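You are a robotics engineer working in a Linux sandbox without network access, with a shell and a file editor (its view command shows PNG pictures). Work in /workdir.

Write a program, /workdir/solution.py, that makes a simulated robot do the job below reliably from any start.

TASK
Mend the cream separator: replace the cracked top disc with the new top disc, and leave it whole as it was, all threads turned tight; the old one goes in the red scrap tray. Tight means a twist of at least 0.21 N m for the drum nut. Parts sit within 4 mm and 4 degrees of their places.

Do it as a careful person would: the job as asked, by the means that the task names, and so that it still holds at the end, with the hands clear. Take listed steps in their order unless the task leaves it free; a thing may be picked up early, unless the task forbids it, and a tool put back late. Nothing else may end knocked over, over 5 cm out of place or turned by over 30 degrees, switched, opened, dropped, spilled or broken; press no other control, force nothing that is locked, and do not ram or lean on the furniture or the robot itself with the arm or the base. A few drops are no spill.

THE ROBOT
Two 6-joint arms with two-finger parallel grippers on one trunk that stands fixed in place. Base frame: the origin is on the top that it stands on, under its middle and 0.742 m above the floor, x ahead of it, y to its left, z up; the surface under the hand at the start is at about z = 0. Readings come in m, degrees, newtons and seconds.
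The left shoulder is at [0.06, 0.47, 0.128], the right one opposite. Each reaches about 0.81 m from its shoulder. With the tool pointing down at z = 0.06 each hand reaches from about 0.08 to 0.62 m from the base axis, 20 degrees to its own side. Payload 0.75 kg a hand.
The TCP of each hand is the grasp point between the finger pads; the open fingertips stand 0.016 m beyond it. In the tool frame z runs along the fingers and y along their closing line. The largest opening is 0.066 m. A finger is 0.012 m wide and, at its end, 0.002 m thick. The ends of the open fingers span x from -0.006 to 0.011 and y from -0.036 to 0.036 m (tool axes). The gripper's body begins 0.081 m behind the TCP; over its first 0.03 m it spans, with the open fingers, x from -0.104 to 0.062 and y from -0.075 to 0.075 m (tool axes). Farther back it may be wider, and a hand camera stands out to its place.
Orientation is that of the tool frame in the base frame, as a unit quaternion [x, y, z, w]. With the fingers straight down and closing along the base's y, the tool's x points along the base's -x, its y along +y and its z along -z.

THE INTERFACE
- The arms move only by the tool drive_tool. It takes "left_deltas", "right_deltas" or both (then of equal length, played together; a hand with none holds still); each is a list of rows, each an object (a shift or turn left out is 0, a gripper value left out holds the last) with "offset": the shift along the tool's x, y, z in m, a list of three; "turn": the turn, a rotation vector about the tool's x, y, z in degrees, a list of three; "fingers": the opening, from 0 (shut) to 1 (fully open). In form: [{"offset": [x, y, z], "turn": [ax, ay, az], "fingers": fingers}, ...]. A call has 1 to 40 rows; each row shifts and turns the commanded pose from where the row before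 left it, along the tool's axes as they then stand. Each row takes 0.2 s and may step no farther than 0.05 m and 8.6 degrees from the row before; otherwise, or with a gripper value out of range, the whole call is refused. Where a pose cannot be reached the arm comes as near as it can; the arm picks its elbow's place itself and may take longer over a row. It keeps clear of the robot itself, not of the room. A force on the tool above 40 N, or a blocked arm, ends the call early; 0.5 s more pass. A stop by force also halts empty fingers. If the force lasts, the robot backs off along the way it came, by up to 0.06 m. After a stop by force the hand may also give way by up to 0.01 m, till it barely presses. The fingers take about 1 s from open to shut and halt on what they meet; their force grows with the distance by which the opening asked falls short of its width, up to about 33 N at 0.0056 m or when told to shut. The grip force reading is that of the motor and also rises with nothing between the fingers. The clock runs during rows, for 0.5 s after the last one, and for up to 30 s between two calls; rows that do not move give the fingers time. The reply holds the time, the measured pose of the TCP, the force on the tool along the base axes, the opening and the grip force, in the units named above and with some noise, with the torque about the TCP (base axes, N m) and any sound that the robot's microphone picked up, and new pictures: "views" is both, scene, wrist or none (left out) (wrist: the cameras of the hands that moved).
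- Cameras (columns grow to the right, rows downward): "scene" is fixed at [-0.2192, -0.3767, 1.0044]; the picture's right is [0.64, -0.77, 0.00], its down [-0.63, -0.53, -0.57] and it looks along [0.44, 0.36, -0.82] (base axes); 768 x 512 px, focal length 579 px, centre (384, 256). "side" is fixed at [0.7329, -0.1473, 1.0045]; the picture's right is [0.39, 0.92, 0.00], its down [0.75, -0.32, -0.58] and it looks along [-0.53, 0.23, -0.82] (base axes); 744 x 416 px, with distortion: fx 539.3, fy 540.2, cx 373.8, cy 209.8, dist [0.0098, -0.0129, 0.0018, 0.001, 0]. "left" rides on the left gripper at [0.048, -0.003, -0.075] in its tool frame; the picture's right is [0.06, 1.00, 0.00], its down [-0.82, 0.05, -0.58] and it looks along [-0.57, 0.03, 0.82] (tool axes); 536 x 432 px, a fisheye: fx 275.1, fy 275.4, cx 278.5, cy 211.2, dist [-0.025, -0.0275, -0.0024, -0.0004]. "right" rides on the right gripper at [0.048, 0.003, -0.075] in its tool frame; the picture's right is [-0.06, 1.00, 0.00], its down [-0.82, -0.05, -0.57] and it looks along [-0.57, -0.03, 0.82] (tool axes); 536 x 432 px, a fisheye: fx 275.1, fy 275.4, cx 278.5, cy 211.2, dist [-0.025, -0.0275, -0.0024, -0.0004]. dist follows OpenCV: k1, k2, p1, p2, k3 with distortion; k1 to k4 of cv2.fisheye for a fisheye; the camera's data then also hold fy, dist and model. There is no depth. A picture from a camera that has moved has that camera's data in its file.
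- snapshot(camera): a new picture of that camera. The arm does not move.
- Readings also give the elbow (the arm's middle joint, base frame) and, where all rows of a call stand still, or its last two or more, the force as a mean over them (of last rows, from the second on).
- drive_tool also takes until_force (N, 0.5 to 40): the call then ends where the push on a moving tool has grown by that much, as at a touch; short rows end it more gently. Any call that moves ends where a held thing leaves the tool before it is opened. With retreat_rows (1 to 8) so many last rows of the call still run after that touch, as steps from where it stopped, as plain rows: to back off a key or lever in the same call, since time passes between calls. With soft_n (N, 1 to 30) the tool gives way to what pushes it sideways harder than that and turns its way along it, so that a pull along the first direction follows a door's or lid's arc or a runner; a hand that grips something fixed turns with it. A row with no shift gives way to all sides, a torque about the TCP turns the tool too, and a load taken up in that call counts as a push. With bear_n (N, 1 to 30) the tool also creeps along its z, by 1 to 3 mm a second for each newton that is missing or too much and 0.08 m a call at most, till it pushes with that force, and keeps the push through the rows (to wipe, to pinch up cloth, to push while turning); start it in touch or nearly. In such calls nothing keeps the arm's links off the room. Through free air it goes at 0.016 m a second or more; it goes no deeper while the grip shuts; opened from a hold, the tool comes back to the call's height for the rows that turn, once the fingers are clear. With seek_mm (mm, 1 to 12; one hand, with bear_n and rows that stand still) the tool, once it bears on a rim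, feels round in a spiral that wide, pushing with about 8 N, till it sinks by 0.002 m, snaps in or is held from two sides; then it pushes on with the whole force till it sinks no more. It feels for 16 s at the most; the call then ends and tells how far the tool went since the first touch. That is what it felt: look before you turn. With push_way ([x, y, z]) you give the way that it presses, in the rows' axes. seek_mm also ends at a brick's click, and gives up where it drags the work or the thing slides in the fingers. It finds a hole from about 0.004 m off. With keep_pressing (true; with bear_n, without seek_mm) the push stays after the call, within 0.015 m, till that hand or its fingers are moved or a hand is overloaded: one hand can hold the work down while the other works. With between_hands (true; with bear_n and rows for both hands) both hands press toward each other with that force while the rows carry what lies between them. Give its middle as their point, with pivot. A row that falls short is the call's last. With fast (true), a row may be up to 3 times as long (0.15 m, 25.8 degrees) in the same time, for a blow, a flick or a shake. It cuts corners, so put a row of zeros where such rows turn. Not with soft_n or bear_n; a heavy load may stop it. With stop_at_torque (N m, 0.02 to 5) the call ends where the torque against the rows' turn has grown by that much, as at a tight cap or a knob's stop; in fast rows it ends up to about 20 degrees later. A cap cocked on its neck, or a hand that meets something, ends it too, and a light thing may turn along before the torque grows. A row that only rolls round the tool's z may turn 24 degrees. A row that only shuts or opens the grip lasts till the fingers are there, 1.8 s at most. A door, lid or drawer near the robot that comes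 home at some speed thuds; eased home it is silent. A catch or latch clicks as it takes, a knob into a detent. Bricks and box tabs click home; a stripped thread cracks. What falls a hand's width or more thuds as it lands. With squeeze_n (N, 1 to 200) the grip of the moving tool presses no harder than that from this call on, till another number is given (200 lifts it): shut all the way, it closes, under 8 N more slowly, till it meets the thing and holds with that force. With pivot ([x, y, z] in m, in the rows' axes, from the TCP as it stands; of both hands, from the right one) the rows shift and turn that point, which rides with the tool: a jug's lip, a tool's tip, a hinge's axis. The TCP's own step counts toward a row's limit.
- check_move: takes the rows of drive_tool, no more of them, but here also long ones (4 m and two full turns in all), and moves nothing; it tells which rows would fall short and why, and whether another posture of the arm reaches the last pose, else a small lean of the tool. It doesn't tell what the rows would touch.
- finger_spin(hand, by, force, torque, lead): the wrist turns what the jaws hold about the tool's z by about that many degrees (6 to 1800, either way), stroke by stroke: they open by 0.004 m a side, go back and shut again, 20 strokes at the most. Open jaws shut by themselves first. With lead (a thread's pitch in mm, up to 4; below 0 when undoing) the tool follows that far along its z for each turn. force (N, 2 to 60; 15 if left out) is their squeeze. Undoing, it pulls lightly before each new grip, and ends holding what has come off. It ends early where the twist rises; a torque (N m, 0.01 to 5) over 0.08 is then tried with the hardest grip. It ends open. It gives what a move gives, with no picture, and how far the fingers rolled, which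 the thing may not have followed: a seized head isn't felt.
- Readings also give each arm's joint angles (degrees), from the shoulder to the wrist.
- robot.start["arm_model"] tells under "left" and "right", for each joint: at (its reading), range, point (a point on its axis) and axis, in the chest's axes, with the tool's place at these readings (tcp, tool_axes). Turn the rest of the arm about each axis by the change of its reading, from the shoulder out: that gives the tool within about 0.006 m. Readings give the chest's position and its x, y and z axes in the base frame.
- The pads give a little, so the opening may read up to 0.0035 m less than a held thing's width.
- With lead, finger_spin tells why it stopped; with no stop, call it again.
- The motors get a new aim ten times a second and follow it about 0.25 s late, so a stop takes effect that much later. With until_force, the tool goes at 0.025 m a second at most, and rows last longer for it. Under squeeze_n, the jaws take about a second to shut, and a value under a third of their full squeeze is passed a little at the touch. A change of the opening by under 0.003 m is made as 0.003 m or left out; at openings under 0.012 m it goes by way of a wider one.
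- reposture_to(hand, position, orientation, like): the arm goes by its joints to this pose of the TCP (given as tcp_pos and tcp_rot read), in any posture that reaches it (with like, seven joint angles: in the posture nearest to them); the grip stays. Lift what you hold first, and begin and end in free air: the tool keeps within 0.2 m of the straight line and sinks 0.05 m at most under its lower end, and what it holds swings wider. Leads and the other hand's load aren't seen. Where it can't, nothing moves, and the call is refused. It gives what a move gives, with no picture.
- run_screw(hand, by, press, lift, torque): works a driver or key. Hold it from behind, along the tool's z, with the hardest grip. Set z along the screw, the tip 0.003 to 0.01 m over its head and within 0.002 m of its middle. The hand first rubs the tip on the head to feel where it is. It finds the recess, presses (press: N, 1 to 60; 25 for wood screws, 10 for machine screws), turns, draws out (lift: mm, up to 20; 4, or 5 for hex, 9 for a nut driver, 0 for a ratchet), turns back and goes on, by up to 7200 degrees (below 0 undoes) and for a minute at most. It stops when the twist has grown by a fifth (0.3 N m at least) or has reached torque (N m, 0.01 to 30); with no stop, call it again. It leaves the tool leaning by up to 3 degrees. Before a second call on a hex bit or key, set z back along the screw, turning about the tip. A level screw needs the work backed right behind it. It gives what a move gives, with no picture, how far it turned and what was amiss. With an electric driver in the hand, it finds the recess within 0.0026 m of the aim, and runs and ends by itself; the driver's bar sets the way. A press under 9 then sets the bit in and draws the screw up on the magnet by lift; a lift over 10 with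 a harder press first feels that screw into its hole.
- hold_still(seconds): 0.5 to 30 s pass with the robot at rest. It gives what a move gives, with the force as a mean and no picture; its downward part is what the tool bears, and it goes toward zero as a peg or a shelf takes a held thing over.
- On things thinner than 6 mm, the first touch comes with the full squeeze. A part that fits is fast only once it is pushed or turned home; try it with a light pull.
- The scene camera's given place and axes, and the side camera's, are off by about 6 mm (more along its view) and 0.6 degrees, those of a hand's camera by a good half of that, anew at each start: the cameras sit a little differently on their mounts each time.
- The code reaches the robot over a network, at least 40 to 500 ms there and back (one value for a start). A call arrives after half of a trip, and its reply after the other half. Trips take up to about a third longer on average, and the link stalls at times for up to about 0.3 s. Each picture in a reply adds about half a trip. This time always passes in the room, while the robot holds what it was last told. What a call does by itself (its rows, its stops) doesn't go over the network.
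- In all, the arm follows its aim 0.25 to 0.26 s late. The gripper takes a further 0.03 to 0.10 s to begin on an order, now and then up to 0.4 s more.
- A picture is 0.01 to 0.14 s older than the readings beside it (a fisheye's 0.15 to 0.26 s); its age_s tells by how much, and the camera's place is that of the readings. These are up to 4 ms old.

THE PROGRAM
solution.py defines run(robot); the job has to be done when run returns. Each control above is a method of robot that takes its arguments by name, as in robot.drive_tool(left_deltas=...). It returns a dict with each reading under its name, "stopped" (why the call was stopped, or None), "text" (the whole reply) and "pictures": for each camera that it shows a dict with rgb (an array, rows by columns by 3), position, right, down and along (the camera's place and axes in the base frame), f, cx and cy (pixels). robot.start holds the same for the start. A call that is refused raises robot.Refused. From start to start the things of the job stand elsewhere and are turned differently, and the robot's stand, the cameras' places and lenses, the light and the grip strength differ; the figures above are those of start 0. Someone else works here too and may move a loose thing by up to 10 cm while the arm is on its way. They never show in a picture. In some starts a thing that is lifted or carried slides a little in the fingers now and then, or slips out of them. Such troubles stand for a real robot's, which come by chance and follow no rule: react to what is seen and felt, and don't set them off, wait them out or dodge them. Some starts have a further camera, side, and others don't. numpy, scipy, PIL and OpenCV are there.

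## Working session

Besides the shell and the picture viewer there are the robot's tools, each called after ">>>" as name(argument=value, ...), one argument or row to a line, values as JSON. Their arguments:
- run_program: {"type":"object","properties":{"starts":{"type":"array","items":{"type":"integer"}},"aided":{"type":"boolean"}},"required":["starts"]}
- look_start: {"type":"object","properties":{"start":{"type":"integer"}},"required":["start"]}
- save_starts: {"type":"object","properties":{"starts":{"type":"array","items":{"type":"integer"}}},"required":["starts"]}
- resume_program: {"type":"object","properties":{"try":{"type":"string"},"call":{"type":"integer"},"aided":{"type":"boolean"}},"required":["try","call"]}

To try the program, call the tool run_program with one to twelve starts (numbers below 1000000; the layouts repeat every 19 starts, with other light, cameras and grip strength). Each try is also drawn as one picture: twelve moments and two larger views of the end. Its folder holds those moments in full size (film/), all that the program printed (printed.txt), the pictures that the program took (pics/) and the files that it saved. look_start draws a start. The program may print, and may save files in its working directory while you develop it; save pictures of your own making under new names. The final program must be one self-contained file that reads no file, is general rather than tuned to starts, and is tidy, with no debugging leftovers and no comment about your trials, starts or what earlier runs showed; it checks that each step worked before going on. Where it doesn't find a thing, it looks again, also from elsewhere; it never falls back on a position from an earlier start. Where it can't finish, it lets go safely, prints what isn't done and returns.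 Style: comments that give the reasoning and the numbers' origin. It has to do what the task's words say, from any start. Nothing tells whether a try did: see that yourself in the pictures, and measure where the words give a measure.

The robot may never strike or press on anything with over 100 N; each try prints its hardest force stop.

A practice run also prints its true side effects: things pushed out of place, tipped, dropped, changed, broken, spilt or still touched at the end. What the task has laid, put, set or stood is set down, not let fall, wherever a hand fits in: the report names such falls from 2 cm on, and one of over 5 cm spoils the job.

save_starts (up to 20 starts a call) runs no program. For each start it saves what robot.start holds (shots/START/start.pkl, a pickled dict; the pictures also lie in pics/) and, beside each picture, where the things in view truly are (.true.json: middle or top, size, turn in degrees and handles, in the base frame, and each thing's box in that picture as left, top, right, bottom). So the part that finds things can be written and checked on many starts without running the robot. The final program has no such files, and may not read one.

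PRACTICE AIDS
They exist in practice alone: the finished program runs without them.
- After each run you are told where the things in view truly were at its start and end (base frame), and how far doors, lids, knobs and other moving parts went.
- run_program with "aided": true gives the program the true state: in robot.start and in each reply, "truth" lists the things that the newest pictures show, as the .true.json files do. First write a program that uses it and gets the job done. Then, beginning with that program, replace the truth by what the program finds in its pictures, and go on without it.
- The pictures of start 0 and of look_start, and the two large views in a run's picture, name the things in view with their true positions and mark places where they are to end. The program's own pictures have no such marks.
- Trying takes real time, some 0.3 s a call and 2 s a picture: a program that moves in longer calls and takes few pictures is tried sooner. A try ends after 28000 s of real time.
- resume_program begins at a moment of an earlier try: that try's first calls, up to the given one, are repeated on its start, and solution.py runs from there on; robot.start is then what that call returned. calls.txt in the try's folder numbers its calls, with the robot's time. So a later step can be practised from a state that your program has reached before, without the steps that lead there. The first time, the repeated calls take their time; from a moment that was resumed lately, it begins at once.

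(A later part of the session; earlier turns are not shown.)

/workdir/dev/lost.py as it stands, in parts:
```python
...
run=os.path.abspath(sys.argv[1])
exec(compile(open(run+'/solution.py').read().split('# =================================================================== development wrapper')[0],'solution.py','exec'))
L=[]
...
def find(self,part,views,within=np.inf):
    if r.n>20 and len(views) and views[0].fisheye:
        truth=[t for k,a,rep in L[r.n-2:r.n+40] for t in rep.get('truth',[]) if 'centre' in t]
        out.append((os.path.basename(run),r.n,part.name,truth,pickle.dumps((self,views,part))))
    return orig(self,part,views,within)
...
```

```bash
cd /workdir; export OMP_NUM_THREADS=1 OPENBLAS_NUM_THREADS=1; sed -i -E 's/^run=/RUN=/; s/open\(run\+/open(RUN+/g; s/basename\(run\)/basename(RUN)/g' dev/lost.py; (ls -d runs/024_*; echo runs/023_start21212; echo runs/023_start10101; echo runs/023_start87878) | timeout 570 xargs -P 2 -n 1 python dev/lost.py 2>&1 | tail -20 | cut -c1-200
```

```text
024_start32323 251 251 [(72, 'yellow spout'), (237, 'hood')]
024_start18 294 294 [(64, 'yellow spout'), (280, 'old disc')]
024_start43434 603 603 [(108, 'blue spout'), (195, 'nut'), (377, 'nut'), (589, 'yellow spout')]
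024_start4120 669 669 [(97, 'blue spout'), (233, 'hood'), (655, 'bowl')]
024_start54545 60 60 [(46, 'bowl'), (52, 'bowl'), (56, 'bowl')]
024_start6001 297 297 [(99, 'blue spout'), (282, 'new disc'), (288, 'new disc')]
024_start76767 285 285 [(271, 'old disc'), (277, 'old disc')]
024_start654321 656 656 [(515, 'blue spout'), (642, 'bowl')]
024_start7777 348 348 [(242, 'hood'), (268, 'old disc'), (334, 'new disc')]
024_start8123 384 384 [(370, 'nut')]
024_start9042 239 239 [(76, 'yellow spout'), (101, 'blue spout'), (224, 'hood')]
024_start98989 680 680 [(218, 'nut'), (388, 'nut'), (666, 'bowl')]
023_start21212 709 709 [(233, 'hood'), (391, 'hood'), (451, 'nut'), (696, 'bowl')]
```

```bash
cd /workdir; ls; wc -l src/*.py; cat build.sh; ls cases dev
```

```text
build.sh
cases
dev
final.py
pics
runs
shots
solution.py
src
src_015
src_016
src_019
src_023
start0
v
  180 src/a_geometry.py
  314 src/b_sight.py
   70 src/c_parts.py
  220 src/d_arm.py
  271 src/e_scene.py
  108 src/f_plan.py
  446 src/g_job.py
 1609 total
#!/bin/sh
# build.sh [final | DROP NOSIDE]
cd /workdir; cat src/*.py > final.py
if [ "$1" = final ]; then cp final.py solution.py; else cat final.py dev/wrap.py > solution.py; printf "_DROP=${1:-0}\n_NOSIDE=${2:-0}\n" >> solution.py; fi
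python -c "import ast;ast.parse(open('solution.py').read())"; wc -l final.py
cases:
lost_023_start21212.pkl
lost_024_start18.pkl
lost_024_start32323.pkl
lost_024_start4120.pkl
lost_024_start43434.pkl
lost_024_start54545.pkl
lost_024_start6001.pkl
lost_024_start654321.pkl
lost_024_start76767.pkl
lost_024_start7777.pkl
lost_024_start8123.pkl
lost_024_start9042.pkl
lost_024_start98989.pkl
wide.pkl

dev:
base0.py
base1.py
bench0.py
bench1.py
bench2.py
bundle.py
cases.py
dump.py
e1.py
e10.py
e11.py
e2.py
e3.py
e4.py
e5.py
e6.py
e7.py
e8.py
e9.py
ed.py
eng0.py
finger.pkl
fitfinger.py
hist.py
lg.sh
lib.py
lost.py
matches.py
mont.py
mount.pkl
moves.pkl
moves.py
offs.py
ortho.py
replay.py
t1.py
t10.py
t11.py
t2.pkl
t2.py
t3.py
t4.pkl
t4.py
t5.py
t6.py
t7.py
t8.py
t9.py
vis0.py
wrap.py
zoom.py
```

```bash
cd /workdir; cat src/a_geometry.py src/b_sight.py
```

```text
from collections import Counter, namedtuple
from contextlib import suppress
from functools import partial
from types import SimpleNamespace

import cv2
import numpy as np
from scipy.linalg import block_diag
from scipy.spatial.transform import Rotation

MM = 0.001
DEG = np.pi / 180
UP = np.array([0.0, 0.0, 1.0])


class Mishap(Exception):
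    """A step didn't work out, but may do so at another attempt."""


# ------------------------------------------------------------------ rigid motions

def pose(at=(0, 0, 0), turn=(0, 0, 0)):
    """A 4 x 4 pose from a place and a rotation (a vector in radians, or a matrix)."""
    T = np.eye(4)
    T[:3, :3] = turn if np.ndim(turn) == 2 else Rotation.from_rotvec(np.array(turn, float)).as_matrix()
    T[:3, 3] = at
    return T


def inverse(T):
    return pose(-T[:3, :3].T @ T[:3, 3], T[:3, :3].T)


def carry(T, points):
    return np.asarray(points) @ T[:3, :3].T + T[:3, 3]


def turn_of(T):
    return Rotation.from_matrix(T[:3, :3]).as_rotvec()


def unit(v):
    return v / (np.linalg.norm(v, axis=-1, keepdims=True) + 1e-12)


def screw(twist):
    """The motion that a small twist (shift, then turn about the origin) leads to."""
    shift, turn = twist[:3], twist[3:]
    swirl = np.cross(turn, shift)
    return pose(shift + swirl / 2 + np.cross(turn, swirl) / 6, turn)


def adjoint(T):
    """Rewrites a twist given in the frame T in the axes of T's parent."""
    A = np.zeros((6, 6))
    A[:3, :3] = A[3:, 3:] = T[:3, :3]
    A[:3, 3:] = np.cross(T[:3, 3], T[:3, :3].T).T
    return A


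def raised(T, height):
    return pose(height * UP) @ T


def lifted(T, height):
    """Poses moved straight up or down to these heights."""
    T = np.array(T)
    T[..., 2, 3] = height
    return T


def turns(step):
    """Poses that go all round the upright in steps of so many degrees."""
    return np.array([pose(turn=angle * DEG * UP) for angle in range(0, 360, step)])


def camera_pose(picture):
    axes = np.array([picture["right"], picture["down"], picture["along"]], float).T
    return pose(picture["position"], Rotation.from_matrix(axes).as_matrix())


def heading_of(T):
    return np.arctan2(T[1, 0] - T[0, 1], T[0, 0] + T[1, 1])


def levelled(T, height):
    """The pose stood upright at that height, with the same heading."""
    return pose((*T[:2, 3], height), heading_of(T) * UP)


def spread(side, up, tilt, spin, about=(0, 0, 0)):
    """The covariance of a pose, from standard deviations in mm and in degrees about a point."""
    A = adjoint(pose(about))
    return A @ np.diag(np.square([side * MM, side * MM, up * MM, tilt * DEG, tilt * DEG, spin * DEG])) @ A.T


def crowding(gap, wanted):
    """A cost that sets in where a gap is less than wanted, and is infinite where there is none."""
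    return np.where(gap > 0, 4 * np.square(np.maximum(1 - gap / wanted, 0)), np.inf)


# ------------------------------------------------------------------ shapes

class Lathe:
    """A solid of revolution. Its outline lists (radius, height) in mm with the solid on the
    left, and how well the circle at that corner and the flank after it show in a picture."""

    def __init__(self, outline, place=np.eye(4)):
        outline = np.array(outline, float)
        self.corners = np.vstack([outline[:, :2], outline[:1, :2]]) * MM
        self.circles, self.flanks = outline[:, 2], outline[:, 3]
        self.place = place

    def contour(self, eye, gap):
        """Points, tangents and weights of the edges as seen from the eye, about gap apart,
        and for each a way off the surface, from where its visibility is tested."""
        eye = carry(inverse(self.place), eye)
        runs = np.diff(self.corners, axis=0)
        normals = unit(runs[:, ::-1] * [1, -1])
        rows = []
        for i, (r, z) in enumerate(self.corners[:-1]):
            if self.circles[i]:
                angles = np.linspace(0, 2 * np.pi, int(np.clip(6.3 * r / gap, 10, 160)), endpoint=False)
                out = unit(normals[i - 1] + normals[i])
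                rows += [(a, r, z, 0, 1, 0, *out, self.circles[i], i, 0) for a in angles]
            # A flank's silhouette lies where its normal is square to the line of sight.
            count = int(np.linalg.norm(runs[i]) / gap)
            if self.flanks[i] and normals[i, 0] > 0.05:
                side = (r - normals[i, 1] / normals[i, 0] * (eye[2] - z)) / np.hypot(*eye[:2])
                if abs(side) < 0.97:
                    along = unit(runs[i])
                    rows += [(np.arctan2(eye[1], eye[0]) + sign * np.arccos(side), *(self.corners[i] + t * runs[i]),
                              along[0], 0, along[1], *normals[i], self.flanks[i], i, t)
                             for t in (np.arange(count) + 0.5) / max(count, 1) for sign in (1, -1)]
        rows = np.array(rows).reshape(-1, 11)
        radial = np.c_[np.cos(rows[:, 0]), np.sin(rows[:, 0]), 0 * rows[:, 0]]
        points = radial * rows[:, 1:2] + UP * rows[:, 2:3]
        tangents = radial * rows[:, 3:4] + np.cross(UP, radial) * rows[:, 4:5] + UP * rows[:, 5:6]
        outward = radial * rows[:, 6:7] + UP * rows[:, 7:8]
        R = self.place[:3, :3]
        return carry(self.place, points), tangents @ R.T, rows[:, 8], outward @ R.T

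    def hides(self, points, eye):
        """Whether the way from each point to the eye passes through one of the outline's cones."""
        back = inverse(self.place)
        P = carry(back, points)
        E = carry(back, eye) - P
        r, z = self.corners[:-1].T
        dr, dz = np.diff(self.corners, axis=0).T
        dz = np.where(np.abs(dz) < 2e-5, 2e-5, dz)
        start, rise = r + dr / dz * (P[:, 2:] - z), dr / dz * E[:, 2:]
        a = np.sum(E[:, :2] ** 2, 1)[:, None] - rise ** 2
        b = np.sum(P[:, :2] * E[:, :2], 1)[:, None] - start * rise
        c = np.sum(P[:, :2] ** 2, 1)[:, None] - start ** 2
        square = b * b - a * c
        hidden = np.zeros(len(P), bool)
        for sign in (1, -1):
            t = (sign * np.sqrt(np.maximum(square, 0)) - b) / a
            share = (P[:, 2:] + t * E[:, 2:] - z) / dz
            hidden |= np.any((square > 0) & (t > 0) & (t < 1) & (share >= 0) & (share <= 1), 1)
        return hidden


class Wire:
    """A line of edges through corners given in mm. It hides nothing."""

    def __init__(self, corners, weight=1.0, closed=True):
        self.corners = np.array(list(corners) + list(corners[:1]) * closed) * MM
        self.weight = weight

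    def contour(self, eye, gap):
        runs = np.diff(self.corners, axis=0)
        ends = np.r_[0, np.cumsum(np.linalg.norm(runs, axis=1))]
        marks = np.arange(gap / 2, ends[-1], gap)
        i = np.searchsorted(ends, marks) - 1
        points = self.corners[i] + unit(runs[i]) * (marks - ends[i])[:, None]
        return points, unit(runs[i]), np.full(len(i), self.weight), unit(eye - points)

    def hides(self, points, eye):
        return np.zeros(len(points), bool)


# ------------------------------------------------------------------ where things are believed to be

class Frame:
    """A pose relative to a parent (or to the room), with its error as a part of the belief."""

    def __init__(self, belief, local, covariance, parent=None):
        self.belief, self.local, self.parent = belief, local, parent
        self.index = belief.add(self, covariance)

    def pose(self):
        return self.local if self.parent is None else self.parent.pose() @ self.local

    def jacobian(self):
        """The twist of this frame in the room per unit of each of the belief's errors."""
        J = np.zeros((6, len(self.belief.covariance))) if self.parent is None else self.parent.jacobian()
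        J[:, self.index] += adjoint(self.pose())
        return J

    def rides_on(self, frame):
        return self is frame or self.parent is not None and self.parent.rides_on(frame)

    def correct(self, error):
        self.local = self.local @ screw(error)

    def loosen(self, covariance):
        """Admits that the frame may have moved by that much, in its own axes."""
        self.belief.covariance[self.index, self.index] += covariance

    def reset(self, local, covariance, parent=None):
        """Forgets all that was known of the pose."""
        self.local, self.parent = local, parent
        self.belief.covariance[self.index] = self.belief.covariance[:, self.index] = 0
        self.loosen(covariance)

    def hand_to(self, parent, turn=np.eye(4)):
        """From now on the frame rides with this parent, turned in itself if asked. Its place and doubt stay."""
        T, before = self.pose() @ turn, self.jacobian()
        self.parent, self.local = parent, T if parent is None else inverse(parent.pose()) @ T
        change = np.eye(len(self.belief.covariance))
        change[self.index] += adjoint(inverse(T)) @ (before - self.jacobian())
        self.belief.covariance = change @ self.belief.covariance @ change.T


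class Part(Frame):
    """A thing on the table. Its frame lies in the middle of its foot, z up along its axis. Its
    body and its pipe, if any, can be fitted by themselves. Until it is found it is kept far
    below the floor, where it hides nothing."""

    def __init__(self, belief, name, body, pipes=()):
        super().__init__(belief, np.eye(4), np.zeros((6, 6)))
        self.name, self.shapes = name, [*body, *pipes]
        self.body, self.pipe = (SimpleNamespace(pose=self.pose, jacobian=self.jacobian, shapes=shapes)
                                for shapes in (body, pipes))
        belief.parts.append(self)
        self.forget()

    def forget(self):
        self.reset(pose(-9 * UP), np.zeros((6, 6)))

    def found(self):
        return self.pose()[2, 3] > -1


class Belief:
    """One Kalman filter over the errors of arms, cameras and parts. Every picture ties some of
    them together, so the arms are calibrated while the parts are measured."""

    def __init__(self):
        self.frames, self.parts, self.covariance = [], [], np.zeros((0, 0))

    def add(self, frame, covariance):
        index = slice(len(self.covariance), len(self.covariance) + len(covariance))
        self.frames.append(frame)
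        self.covariance = np.pad(self.covariance, (0, len(covariance)))
        self.covariance[index, index] = covariance
        return index

    def correct(self, errors):
        for frame in self.frames:
            frame.correct(errors[frame.index])

    def save(self):
        return self.covariance.copy(), [(frame.local.copy(), frame.parent) for frame in self.frames]

    def restore(self, saved):
        self.covariance = saved[0].copy()
        for frame, (local, parent) in zip(self.frames, saved[1]):
            frame.local, frame.parent = local.copy(), parent


# ------------------------------------------------------------------ pictures

class View:
    """One picture with its lens and the frame of its camera."""

    BINS = 8        # edges are sorted by their direction into so many bins

    def __init__(self, picture, camera):
        self.camera, self.rgb = camera, picture["rgb"]
        self.focal = np.array([picture["f"], picture.get("fy", picture["f"])])
        self.centre = np.array([picture["cx"], picture["cy"]]) - 0.5      # pixel centres are whole numbers here
        self.fisheye = picture.get("model") == "fisheye"
        self.lens = np.array(picture.get("dist", np.zeros(5)), float)
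        self.image = cv2.GaussianBlur(self.rgb.astype(np.float32), (0, 0), 0.7)
        self.open = np.zeros(self.rgb.shape[:2], np.uint8)       # 1 where the room can be seen
        self.open[3:-3, 3:-3] = 1
        self.nearness = {}

    def project(self, points):
        """The pixels of points given in the camera's axes."""
        x, y, z = np.moveaxis(points, -1, 0)
        k = self.lens
        if self.fisheye:
            r = np.hypot(x, y) + 1e-12
            angle = np.minimum(np.arctan2(r, z), 1.35)           # the lens's polynomial folds back beyond
            s = angle * angle
            scale = angle * (1 + s * (k[0] + s * (k[1] + s * (k[2] + s * k[3])))) / r
            u, v = x * scale, y * scale
        else:
            x, y = (np.clip(c / np.maximum(z, MM), -1.5, 1.5) for c in (x, y))
            s = x * x + y * y
            scale = 1 + s * (k[0] + s * (k[1] + s * k[4]))
            u = x * scale + 2 * k[2] * x * y + k[3] * (s + 2 * x * x)
            v = y * scale + 2 * k[3] * x * y + k[2] * (s + 2 * y * y)
        return np.stack([u, v], -1) * self.focal + self.centre

    def pixels(self, points):
        return self.project(carry(inverse(self.camera.pose()), points))

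    def read(self, layer, pixels, *first):
        """The values of a map at these pixels; beyond the picture, those of its border."""
        height, width = layer.shape[-2:]
        column = np.clip(pixels[..., 0] + 0.5, 0, width - 1).astype(int)
        row = np.clip(pixels[..., 1] + 0.5, 0, height - 1).astype(int)
        return layer[(*first, row, column)]

    def clear(self, points, parts):
        """Whether none of these parts stands between each point and the camera."""
        eye, seen = self.camera.pose()[:3, 3], np.ones(len(points), bool)
        for part in parts:
            back = inverse(part.pose())
            for shape in part.shapes:
                seen[seen] = ~shape.hides(carry(back, points[seen]), carry(back, eye))
        return seen

    def colours(self, points):
        """The logarithms of red, green and blue at these points; NaN where a body hides them."""
        pixels = self.pixels(points)
        seen = self.clear(points, [part.body for part in self.camera.belief.parts]) & (self.read(self.open, pixels) > 0)
        return np.where(seen, np.log(self.read(self.image.transpose(2, 0, 1), pixels, slice(None)) + 20), np.nan).T

    def edge_map(self, blur):
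        """For each direction, how much nearer to such an edge a pixel is than those around it.
        Taking off the surroundings keeps busy patches, like the leaflet, from attracting a fit."""
        if not self.nearness:
            even = 100 * np.log(self.image + 60)                 # lifts the edges in the shade
            dx, dy = cv2.Sobel(even, -1, 1, 0), cv2.Sobel(even, -1, 0, 1)
            edges = cv2.Canny((4 * dx).astype(np.int16), (4 * dy).astype(np.int16), 40, 75, L2gradient=True) > 0
            way = np.arctan2(np.sum(2 * dx * dy, 2), np.sum(dx * dx - dy * dy, 2)) / (2 * np.pi) * self.BINS
            apart = [np.abs((way - b + self.BINS / 2) % self.BINS - self.BINS / 2) for b in range(self.BINS)]
            self.nearness[0] = [cv2.distanceTransform(np.uint8(~(edges & (a < 0.9) & (self.open > 0))), cv2.DIST_L2, 3)
                                for a in apart]
        if blur not in self.nearness:
            near = [np.exp(-0.5 * np.square(d / blur)) for d in self.nearness[0]]
            self.nearness[blur] = np.array([(n - 0.7 * cv2.blur(n, (41, 41))) * self.open for n in near])
        return self.nearness[blur]

    def snap(self, pixels, normals, sigma):
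        """For each pixel: how far along its normal the likeliest edge lies, and how well that matches, from 0 to 1."""
        steps = np.arange(-np.ceil(2.5 * sigma) - 1, np.ceil(2.5 * sigma) + 1.1, 0.5)
        line = pixels[:, None] + steps[:, None] * normals[:, None]
        colours = 0
        for aside in (-1.5, 0, 1.5):                             # a mean along the edge quiets the grain
            grid = np.float32(line + aside * (normals[:, None, ::-1] * [1, -1]))
            colours = colours + cv2.remap(self.image, grid[..., 0], grid[..., 1], cv2.INTER_CUBIC) / 3
        slope = np.linalg.norm(colours[:, 2:] - colours[:, :-2], axis=2)
        before, here, after = slope[:, :-2], slope[:, 1:-1], slope[:, 2:]
        peak = (here >= before) & (here > after)
        offsets = steps[2:-2] + peak * 0.25 * (before - after) / np.minimum(before - 2 * here + after, -1e-6)
        faint = 0.03 * (colours[:, 2:-2].mean(2) + 60)           # the slope that grain and wood alone give
        sure = peak * here ** 2 / (here ** 2 + faint ** 2) * (0.6 + 0.4 * here / (here.max(1)[:, None] + 1e-6))
        match = sure * np.exp(-0.5 * np.square(offsets / sigma))
        return offsets[np.arange(len(pixels)), match.argmax(1)], match.max(1)


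class Outline:
    """The edges of some parts as one view ought to show them."""

    def __init__(self, view, parts, spacing=4.0):
        camera = view.camera.pose()
        eye, pieces = camera[:3, 3], []
        for number, part in enumerate(parts):
            T = part.pose()
            gap = spacing * np.linalg.norm(T[:3, 3] + 0.03 * T[:3, 2] - eye) / view.focal[0]
            for shape in part.shapes:
                points, tangents, weights, outward = shape.contour(carry(inverse(T), eye), gap)
                pieces.append((carry(T, points), tangents @ T[:3, :3].T, weights, outward @ T[:3, :3].T,
                               np.full(len(points), number)))
        points, tangents, weights, outward, owners = map(np.concatenate, zip(*pieces))
        seen = view.clear(points + 0.4 * MM * outward, view.camera.belief.parts)
        self.points, self.weights, self.owners = points[seen], weights[seen], owners[seen]
        local = carry(inverse(camera), self.points)
        self.pixels = view.project(local)
        # How a pixel moves with its point, and from that the edge's normal in the picture.
        self.slopes = np.stack([view.project(local + 1e-5 * axis) - self.pixels for axis in camera[:3, :3]], 2) / 1e-5
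        self.normals = unit(np.einsum("nij,nj->ni", self.slopes, tangents[seen]))[:, ::-1] * [1, -1]
        self.bins = np.round(np.arctan2(*self.normals.T[::-1]) / np.pi * View.BINS).astype(int) % View.BINS
        self.open = view.read(view.open, self.pixels) > 0


class Fit:
    """Fits the edges of some parts to one view. All poses that the belief allows are written as
    a vector z of independent unit errors; z is searched by sampling and then polished."""

    def __init__(self, view, parts):
        self.view, self.parts, self.belief = view, parts, view.camera.belief
        relative = np.vstack([part.jacobian() - view.camera.jacobian() for part in parts])
        values, vectors = np.linalg.eigh(relative @ self.belief.covariance @ relative.T)
        self.errors = self.belief.covariance @ relative.T @ (vectors[:, values > 1e-11] / np.sqrt(values[values > 1e-11]))
        self.twists = (relative @ self.errors).reshape(len(parts), 6, -1)
        self.start = [frame.local.copy() for frame in self.belief.frames]
        self.z = np.zeros(self.errors.shape[1])
        self.eye = np.eye(len(self.z))

    def set(self, z):
        for frame, local in zip(self.belief.frames, self.start):
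            frame.local = local.copy()
        self.belief.correct(self.errors @ z)
        self.z = z

    def motion(self, outline):
        """How the outline's points move with z."""
        twists = self.twists[outline.owners]
        return twists[:, :3] + np.cross(twists[:, 3:], outline.points[:, :, None], axis=1)

    def guesses(self, dice):
        """The six likeliest values of z that lie apart, by a search that narrows from 8 to 2 px.
        At each blur it varies only those ways that move the outline enough to show."""
        outline = Outline(self.view, self.parts)
        near = np.flatnonzero(np.linalg.norm(outline.pixels - self.view.centre, axis=1) < 400)
        if len(near) < 12:
            return [self.z]
        some = near[::len(near) // 160 + 1]
        motion = self.motion(outline)[some]
        flow = outline.slopes[some] @ motion
        _, sizes, ways = np.linalg.svd(np.concatenate(flow) / np.sqrt(len(some)), full_matrices=False)     # sizes in px
        if np.linalg.norm(sizes) < 1.5:
            return [self.z]
        camera = self.view.camera.pose()
        points = carry(inverse(camera), outline.points[some] - motion @ self.z)
        motion = np.concatenate(camera[:3, :3].T @ motion @ ways.T)
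        weights = 40 * outline.weights[some] / outline.weights[some].sum()
        blurs = (8, 8, 4, 4, 2, 2) if np.linalg.norm(sizes) > 6 else (4, 2, 2)
        tries = np.vstack([ways @ self.z, 1.4 * dice.normal(size=(3000, len(sizes))) * (sizes > 0.2 * blurs[0])])
        for blur in blurs:
            pixels = self.view.project(np.float32(points + (tries @ motion.T).reshape(len(tries), -1, 3)))
            scores = self.view.read(self.view.edge_map(blur), pixels, outline.bins[some]) @ weights
            left, best = tries[np.argsort(0.2 * np.sum(tries ** 2, 1) - scores)], []
            while len(left) and len(best) < 30:
                best.append(left[0])
                left = left[np.linalg.norm((left - left[0]) * sizes, axis=1) > 0.8 * blur]
            jitter = (sizes > 0.2 * blur) / np.sqrt(3 + np.square(sizes / (0.4 * blur)))
            tries = np.vstack([best, np.repeat(best, 30, 0) + dice.normal(size=(30 * len(best), len(sizes))) * jitter])
        return best[:6] @ ways

    def polish(self, z, sigmas):
        """Gauss-Newton steps from z. Returns how well the result fits."""
        self.set(z)
        outline = Outline(self.view, self.parts)
        shown = outline.open
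        pixels, normals, owners = outline.pixels[shown], outline.normals[shown], outline.owners[shown]
        flow = (outline.slopes @ self.motion(outline))[shown]
        rows = np.einsum("ni,nij->nj", normals, flow)
        totals = np.bincount(owners, outline.weights[shown], len(self.parts))
        # The errors of neighbouring points go together, so a part counts as 80 points at the most.
        weights = outline.weights[shown] / (1 + totals / 80)[owners]
        self.information, self.shown, self.support = 0 * self.eye, totals, 0 * totals
        if len(rows) < 8:
            return -np.inf
        for sigma in sigmas:
            offsets, match = self.view.snap(pixels + flow @ (z - self.z), normals, sigma)
            self.information = rows.T @ (rows * (weights * match)[:, None]) / 0.7 ** 2
            z = z + np.linalg.solve(self.eye + self.information, rows.T @ (weights * match * offsets) / 0.7 ** 2 - z)
        self.set(z)
        self.support = np.bincount(owners, outline.weights[shown] * match, len(self.parts)) / (totals + 1e-9)
        return np.sum(weights * (match - 0.25)) - 0.5 * z @ z

    def search(self):
        """The guesses move the outline as a whole, which is only right near by. So after a
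        long way or a poor fit, they are made again from where the last round ended."""
        dice, best = np.random.default_rng(0), []
        for _ in range(3):
            origin = self.z
            results = best + [(self.polish(z, (2.5, 1.8, 1.2, 1.0)), self.z) for z in self.guesses(dice)]
            self.score = self.polish(max(results, key=lambda result: result[0])[1], (1.5, 1.0, 1.0, 1.0))
            best = [(self.score, self.z)]
            if np.linalg.norm(self.z - origin) < (2.5 if self.match() > 0.72 else 1):
                break
        return self

    def match(self):
        """The share of the edges in view that the picture bears out."""
        return self.support @ self.shown / (self.shown.sum() + 1e-9)

    def accept(self):
        """Keeps the fit. Its doubt shrinks only as far as it convinces, so that a later picture can
        undo a false one. True fits mostly match by 0.7 to 0.9, false ones by less than 0.6."""
        known = np.clip((self.match() - 0.58) / 0.1, 0, 1) * (self.eye - np.linalg.inv(self.eye + self.information))
        self.belief.covariance = self.belief.covariance - self.errors @ known @ self.errors.T

    def reject(self):
        self.set(0 * self.z)
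```

```bash
cd /workdir; cat src/c_parts.py src/d_arm.py
```

```text
# ------------------------------------------------------------------ the parts

def rounded(length, width, radius, height):
    """The corners of a rounded rectangle, in mm."""
    return [((length / 2 - radius) * np.sign(np.cos(middle)) + radius * np.cos(a),
             (width / 2 - radius) * np.sign(np.sin(middle)) + radius * np.sin(a), height)
            for middle in np.radians([45, 135, 225, 315]) for a in middle + np.radians([-45, -15, 15, 45])]


def pipe(height):
    """A spout's pipe, which leaves its ring along x and droops by 6 degrees."""
    return Lathe([(5, 0, 0, 0), (8, 0, 0, 1), (6.5, 54.7, 1, 0), (5, 54.7, 0.5, 0)],
                 pose((61 * MM, 0, height * MM), (0, 96.3 * DEG, 0)))


DISC = Lathe([(7.7, 21, 0.3, 0), (25, 0, 0, 0), (29.3, 0, 1, 1), (13, 20, 0.3, 1), (13, 33, 1, 0), (7.7, 33, 1.5, 0)])
SHAPES = {
    "board": [Wire(rounded(320, 760, 1, 12), 0.5)],
    "base": [Lathe([(0, 0, 0, 0), (72.5, 0, 0.5, 0), (74, 12, 0, 1), (65, 67, 0, 0), (63.5, 70, 0.5, 0), (38, 70, 0.3, 0.6),
                    (38, 88.5, 0.6, 0), (36, 90, 0.6, 0), (23.3, 90, 1, 1), (8.8, 106, 0.3, 0), (6.7, 106, 0, 1), (6.7, 132, 0.5, 0),
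                    (5.8, 132, 0, 1), (5.8, 143, 0, 0), (5, 144, 1, 0), (0, 144, 0, 0)])],
    "tray": [Wire(rounded(125, 110, 10, 28)), Wire(rounded(119, 104, 7, 4), 0.3), Wire(rounded(125, 110, 10, 0), 0.3)],
    "old disc": [DISC],
    "new disc": [DISC],
    "hood": [Lathe([(33, 0, 0, 0), (36, 0, 0.7, 0.5), (36, 8, 1, 0.5), (19, 27, 0.7, 0.5), (19, 42, 1, 0), (7.7, 42, 1, 0),
                    (7.7, 38, 0.3, 0), (16, 38, 0, 0), (16, 26, 0, 0), (33, 7, 0, 0)])],
    "nut": [Lathe([(6, 0, 0, 0), (15, 0, 0.7, 0.7), (15, 12, 1, 0), (6, 12, 0.5, 0)])],
    "blue spout": [Lathe([(40, 0, 0.3, 0), (63, 0, 1, 1), (63, 40, 1, 0), (59, 40, 1, 0), (59, 4, 0.2, 0),
                          (43, 4, 0.2, 0), (43, 24, 0.7, 0), (40, 24, 0.7, 0)])],
    "yellow spout": [Lathe([(40, 7, 0.3, 0), (53, 7, 0, 0), (53, 0, 0, 0), (56, 0, 0.5, 0.5), (56, 7, 0, 0), (63, 7, 1, 1),
                            (63, 47, 1, 0), (59, 47, 1, 0), (59, 11, 0.2, 0), (43, 11, 0.2, 0), (43, 31, 0.7, 0),
                            (40, 31, 0.7, 0)])],
    "bowl": [Lathe([(0, 7, 0, 0), (53, 7, 0, 0), (53, 0, 0, 0), (56, 0, 0.5, 0.5), (56, 7, 0, 0), (63, 7, 0.7, 1), (72, 33, 0, 1),
                    (76.4, 75, 1, 0), (71.8, 75, 0.7, 0), (68, 33, 0, 0), (60, 10.6, 1, 0), (3.5, 10.6, 1.5, 0), (0, 10.6, 0, 0)])],
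}
PIPES = {"blue spout": [pipe(14.6)], "yellow spout": [pipe(22.2)]}
# A pipe's colour: a mix of the logarithms of red, green and blue, and the value of it that wood
# and steel stay below. The pipes measure some 0.4 more.
TINTS = {"blue spout": ((-1, 0, 1), -0.05), "yellow spout": ((0, 1, -1), 0.55)}

# Upright cylinders (x, y, top, radius) that cover each thing, the widest first.
COVER = {name: np.array(cylinders) * MM for name, cylinders in {
    "base": [(0, 0, 70, 74), (0, 0, 90, 38), (0, 0, 106, 23), (0, 0, 144, 7)],
    "old disc": [(0, 0, 8, 30), (0, 0, 20, 22), (0, 0, 33, 13)],
    "new disc": [(0, 0, 8, 30), (0, 0, 20, 22), (0, 0, 33, 13)],
    "hood": [(0, 0, 14, 36), (0, 0, 27, 28), (0, 0, 42, 19)],
    "nut": [(0, 0, 12, 15)],
    "blue spout": [(0, 0, 40, 63), (78, 0, 22, 14), (104, 0, 20, 14)],
    "yellow spout": [(0, 0, 47, 63), (78, 0, 30, 14), (104, 0, 27, 14)],
    "bowl": [(0, 0, 75, 77)],
    "tray": [(0, 0, 28, 55)] + [(x, y, 28, 42) for x in (-30, 30) for y in (-22.5, 22.5)],
}.items()}

# How each part is handled, in mm and degrees. The middle of the pads goes to 'radius' and 'height':
# the wide parts are pinched by their wall, the others by their neck. 'slope' tips the hand outward,
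# by the wall's own slope and some 3 degrees for the sag of a thing held at one side. The fingers
# come in at 'opening' and read 'width' on a good grip. From 'entry' above its seat downward the
# part has little play, so there it is lined up before it goes on.
Handling = namedtuple("Handling", "radius height slope opening width entry")
HANDLING = {
    "bowl": Handling(73.3, 65.5, 9, 22, 3, 12),
    "yellow spout": Handling(61, 40.5, 3, 20, 3, 12),
    "blue spout": Handling(61, 33.5, 3, 20, 3, 32),
    "nut": Handling(0, 12.5, 0, 46, 28, 16),
    "hood": Handling(0, 39, 0, 56, 37, 20),
    "old disc": Handling(0, 32, 0, 46, 24, 37),
    "new disc": Handling(0, 32, 0, 46, 24, 37),
}


# ------------------------------------------------------------------ the arms

TIP = np.array([3, 0, 15.5]) * MM       # the middle between the fingertips, in the tool frame
PAD = np.array([3, 0, 7]) * MM          # the middle of what the pads cover of a part
FULL_OPENING = 0.066
ROLL_LIMIT = 170 * DEG                  # the wrist rolls to 175 degrees

# The +y finger in mm, its y counted from half the opening, as measured in the hands' own pictures:
# its three sharpest edges, and a line round all of it that the camera sees.
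FINGER_EDGES = [[(-1.2, 0.1, 14.5), (-22.8, 6.1, -44.4)], [(-1.5, -0.1, 15.1), (7.5, 0, 15.2)],
                [(8.9, 1.9, 15.3), (15.1, 15.5, -15.6)]]
FINGER_SHADOW = np.array([(-19, 5, -59), (-27, 5, -52), (-23, 5, -44), (-1.5, -1, 16.5), (9.5, 2.5, 16.5),
                          (16, 17, -14.5), (25, 20, -38), (25, 29, -39), (28, 33, -50)]) * MM


class Arm(Frame):
    """A hand whose true pose is its reading, bent by errors that the pictures bring to light:
    six joint offsets, a shift of the arm's foot, and a rest that wanders as the arm moves.
    The sizes of these errors are those found by fitting pictures taken all over the table."""

    LASTING = np.square(np.r_[np.array([1.5, 0.6, 0.6, 3, 2, 3]) * DEG, [2 * MM] * 3])
    WANDER = spread(0.8, 0.8, 0.2, 0.25)

    def __init__(self, robot, belief, side):
        self.robot, self.side = robot, side
        self.held, self.wide = None, FULL_OPENING       # the part in the hand, and the opening that frees it
        model = robot.start["arm_model"][side]
        joints = np.array(model["point"])
        self.shoulder = joints[1] + robot.start["chest position"]
        self.upper, self.fore, self.hand = np.linalg.norm([joints[3] - joints[1], joints[5] - joints[3],
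                                                           joints[5] - model["tcp"]], axis=1)
        self.home = self.poses(self.shoulder * [1, 0.92, 1] + [0.22, 0, 0.17], -UP, 0)
        super().__init__(belief, np.zeros(15), block_diag(np.diag(self.LASTING), self.WANDER))
        self.reading, self.prior = None, belief.covariance[self.index, self.index].copy()
        self.take(robot.start)
        self.mount = inverse(self.reading) @ camera_pose(robot.start["pictures"][side])
        self.camera = Frame(belief, self.mount.copy(), spread(3, 4, 0.3, 0.3), self)

    # -- kinematics

    def posture(self, at, way):
        """Wrist, elbow and the axes of elbow, forearm and wrist for tools at 'at' that point
        along 'way', with the elbow up. Takes single vectors or arrays of them."""
        wrist = at - self.hand * way
        span = wrist - self.shoulder
        length = np.linalg.norm(span, axis=-1, keepdims=True)
        across = unit(np.cross(UP, span))
        along = np.minimum((length ** 2 + self.upper ** 2 - self.fore ** 2) / (2 * length), self.upper)
        elbow = self.shoulder + unit(span) * along + np.cross(unit(span), across) * np.sqrt(self.upper ** 2 - along ** 2)
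        forearm = unit(wrist - elbow)
        return wrist, elbow, across, forearm, unit(np.cross(forearm, way))

    def roll(self, T):
        """The angle of the last joint for these tool poses."""
        hinge = self.posture(T[..., :3, 3], T[..., :3, 2])[4]
        return np.arctan2(np.sum(np.cross(hinge, T[..., :3, 1]) * T[..., :3, 2], -1), np.sum(hinge * T[..., :3, 1], -1))

    def poses(self, at, way, roll):
        """The tool poses with these places, directions and angles of the last joint."""
        hinge, roll = self.posture(at, way)[4], np.asarray(roll)[..., None]
        closing = hinge * np.cos(roll) + np.cross(way, hinge) * np.sin(roll)
        T = np.zeros(closing.shape[:-1] + (4, 4))
        T[..., :3, :] = np.stack(np.broadcast_arrays(np.cross(closing, way), closing, way, at), -1)
        T[..., 3, 3] = 1
        return T

    def strain(self, T):
        """A cost for each tool pose: 0 where the arm is at ease, infinite where it can't go.
        The wrist bends to 126 degrees, and below 15 the forearm would whirl round."""
        wrist, _, _, forearm, _ = self.posture(T[..., :3, 3], T[..., :3, 2])
        spare = self.upper + self.fore - np.linalg.norm(wrist - self.shoulder, axis=-1)
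        bend = np.arccos(np.clip(np.sum(forearm * T[..., :3, 2], -1), -1, 1)) / DEG
        roll = np.abs(self.roll(T))
        return (2 * crowding(np.minimum(spare - 4 * MM, 0.44 - spare), 45 * MM) + 0.3 * np.square(roll / 2)
                + 3 * crowding(np.minimum(bend - 15, 124 - bend), 10) + 3 * crowding(ROLL_LIMIT - roll, 20 * DEG))

    def twists(self, reading):
        wrist, elbow, across, forearm, hinge = self.posture(reading[:3, 3], reading[:3, 2])
        axes = np.array([UP, across, across, forearm, hinge, reading[:3, 2]])
        through = np.array([self.shoulder, self.shoulder, elbow, wrist, wrist, wrist])
        return np.c_[np.r_[np.cross(through, axes).T, axes.T], np.eye(6, 3)]

    def truth(self, reading):
        return screw(self.twists(reading) @ self.local[:9]) @ reading @ screw(self.local[9:])

    def pose(self):
        return self.truth(self.reading)

    def jacobian(self):
        J = np.zeros((6, len(self.belief.covariance)))
        J[:, self.index] = np.c_[self.twists(self.reading), adjoint(self.pose())]
        return J

    def correct(self, error):
        self.local = self.local + error

    def register(self, reading):
        """Takes a new reading. The farther the hand has gone, the less the wandering error is known."""
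        if self.reading is not None:
            step = inverse(self.reading) @ reading
            keep = np.exp(-np.linalg.norm(step[:3, 3]) / 0.15 - np.linalg.norm(turn_of(step)) / 2 - 0.01)
            wander = slice(self.index.start + 9, self.index.stop)
            self.local[9:] *= keep
            self.belief.covariance[wander] *= keep
            self.belief.covariance[:, wander] *= keep
            self.belief.covariance[wander, wander] += (1 - keep ** 2) * self.WANDER
        self.reading = reading

    # -- motion

    def take(self, reply):
        self.register(pose(reply[self.side + "_tcp_pos"], Rotation.from_quat(reply[self.side + "_tcp_rot"]).as_matrix()))
        self.opening = reply[self.side + "_opening"]
        self.push = reply[self.side + "_wrist_force"][2]
        self.twist = -self.reading[:3, 2] @ reply[self.side + "_wrist_torque"]

    def has_lost(self):
        """Whether the fingers have shut much farther than the held part would let them."""
        width = HANDLING[self.held.name].width * MM if self.held else 0
        return self.held and self.opening < max(width - 6 * MM, 0.45 * width)

    def drive(self, rows, **stops):
        """Plays the rows. Returns whether all of them ran."""
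        for first in range(0, len(rows), 40):
            try:
                reply = self.robot.drive_tool(**{self.side + "_deltas": rows[first:first + 40]}, views="none", **stops)
            except self.robot.Refused as refusal:
                raise Mishap(f"a move was refused ({refusal})") from None
            self.take(reply)
            if self.has_lost():
                raise Mishap(f"the {self.held.name} has slipped out of the fingers")
            if reply["stopped"]:
                return False
        return True

    def line(self, start, end, count):
        """Poses along the straight line, rolling the way that the wrist's stops allow."""
        t = np.linspace(0, 1, count + 1)[:, None]
        return self.poses(start[:3, 3] * (1 - t) + end[:3, 3] * t, unit(start[:3, 2] * (1 - t) + end[:3, 2] * t),
                          self.roll(start) * (1 - t[:, 0]) + self.roll(end) * t[:, 0])

    def move(self, *targets, step=0.03, **stops):
        """Moves the true tool through these poses. The rows are laid from the reading on, so the
        joints' friction makes the hand fall short by some millimetres, but never overshoot."""
        rows, start = [], self.reading
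        for target in targets:
            end = target
            for _ in range(3):
                end = end @ inverse(self.truth(end)) @ target
            rough = self.line(start, end, 12)
            swing = 12 * max(np.linalg.norm(turn_of(inverse(a) @ b)) for a, b in zip(rough, rough[1:]))
            path = self.line(start, end, int(max(np.linalg.norm(end[:3, 3] - start[:3, 3]) / step, swing / (7 * DEG))) + 1)
            for a, b in zip(path, path[1:]):
                change = inverse(a) @ b
                rows.append({"offset": change[:3, 3].tolist(), "turn": (turn_of(change) / DEG).tolist()})
            start = end
        return self.drive(rows + [{}], **stops)

    def near(self, target, within, height, point):
        """Whether a point of the tool is that near its place, sideways and in height, and the tool is turned right."""
        miss = carry(target, point) - carry(self.pose(), point)
        return (np.linalg.norm(miss[:2]) < within and abs(miss[2]) < height
                and np.linalg.norm(turn_of(inverse(self.pose()) @ target)) < 1.5 * DEG)

    def settle(self, target, within, height, point=TIP):
        """Corrects until the tool is near the target. Shoulder and elbow break loose in jumps of
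        up to 8 mm, mostly in height, so they go down gently and leave the last bit sideways to the wrist."""
        for _ in range(8):
            if self.near(target, within, height, point):
                return
            now = self.pose()
            miss = carry(target, point) - carry(now, point)
            wrist = carry(now, -self.hand * UP)
            lever = carry(now, point) - wrist
            swung = pose(wrist, np.cross(lever, miss * [1, 1, 0]) / (lever @ lever)) @ pose(-wrist) @ now
            if self.near(target, 4 * MM, height, point) and np.linalg.norm(turn_of(inverse(swung) @ target)) < 1.3 * DEG:
                self.move(swung)
            elif miss[2] < -height:
                self.move(raised(target, height / 2), step=2 * MM, until_force=10)
            else:
                self.move(raised(target, -miss[2] * (abs(miss[2]) < height)), step=0.02)

    def lower(self, target):
        """Goes gently down to a pose. Returns the height that is left where something bears the hand.
        A long way ends up to 12 mm too low, so it is aimed short. Friction reads as up to 7 N, so a
        touch takes 10. Pushing on would twist a part in the fingers, unless it is all but seated."""
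        left, touches = self.pose()[2, 3] - target[2, 3], 0
        for _ in range(10):
            if left < 1.5 * MM or touches > (left < 6 * MM):
                break
            ran = self.move(raised(target, min(left / 2, 8 * MM) * (left > 10 * MM)), step=2 * MM, until_force=10)
            left, touches = self.pose()[2, 3] - target[2, 3], touches + (not ran or self.push > 12)
        return left

    def spin(self, angle, lead=0.0, step=20 * DEG, **stops):
        """Rolls the tool about its own axis, going ahead by 'lead' for each full turn."""
        count = int(abs(angle) / step) + 1
        row = {"turn": [0, 0, angle / count / DEG], "offset": [0, 0, lead * angle / count / (2 * np.pi)]}
        return self.drive([row] * count, **stops)

    def fingers(self, opening):
        self.wide = opening or self.wide
        self.drive([{"fingers": opening / FULL_OPENING}, {}])

    def balls(self, opening):
        """Balls (x, y, z, radius) in the tool frame that cover the fingers, the gripper's body and its camera."""
        half = opening / 2 / MM
        fingers = [(x, sign * (half + y), z, r) for sign in (1, -1)
                   for x, y, z, r in ((3, 1, 11, 6), (2, 6, -5, 12), (0, 11, -25, 20), (0, 15, -48, 28))]
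        body = [(x, y, -106, 27) for x in (-80, -25, 40) for y in (-52, 0, 52)]
        return np.array(fingers + body + [(60, 0, -90, 32), (0, 0, -160, 60), (0, 0, -210, 55)]) * MM

    def bulk(self):
        """Balls in the room that cover the whole arm with a margin, for blanking it out of pictures."""
        T, balls = self.pose(), self.balls(self.opening)
        wrist, elbow = self.posture(T[:3, 3], T[:3, 2])[:2]
        links = np.vstack([np.linspace(self.shoulder, elbow, 7), np.linspace(elbow, wrist, 7)])
        return np.r_[np.c_[carry(T, balls[:, :3]), balls[:, 3] + 20 * MM], np.c_[links, [0.06] * 7 + [0.08] * 7]]
```

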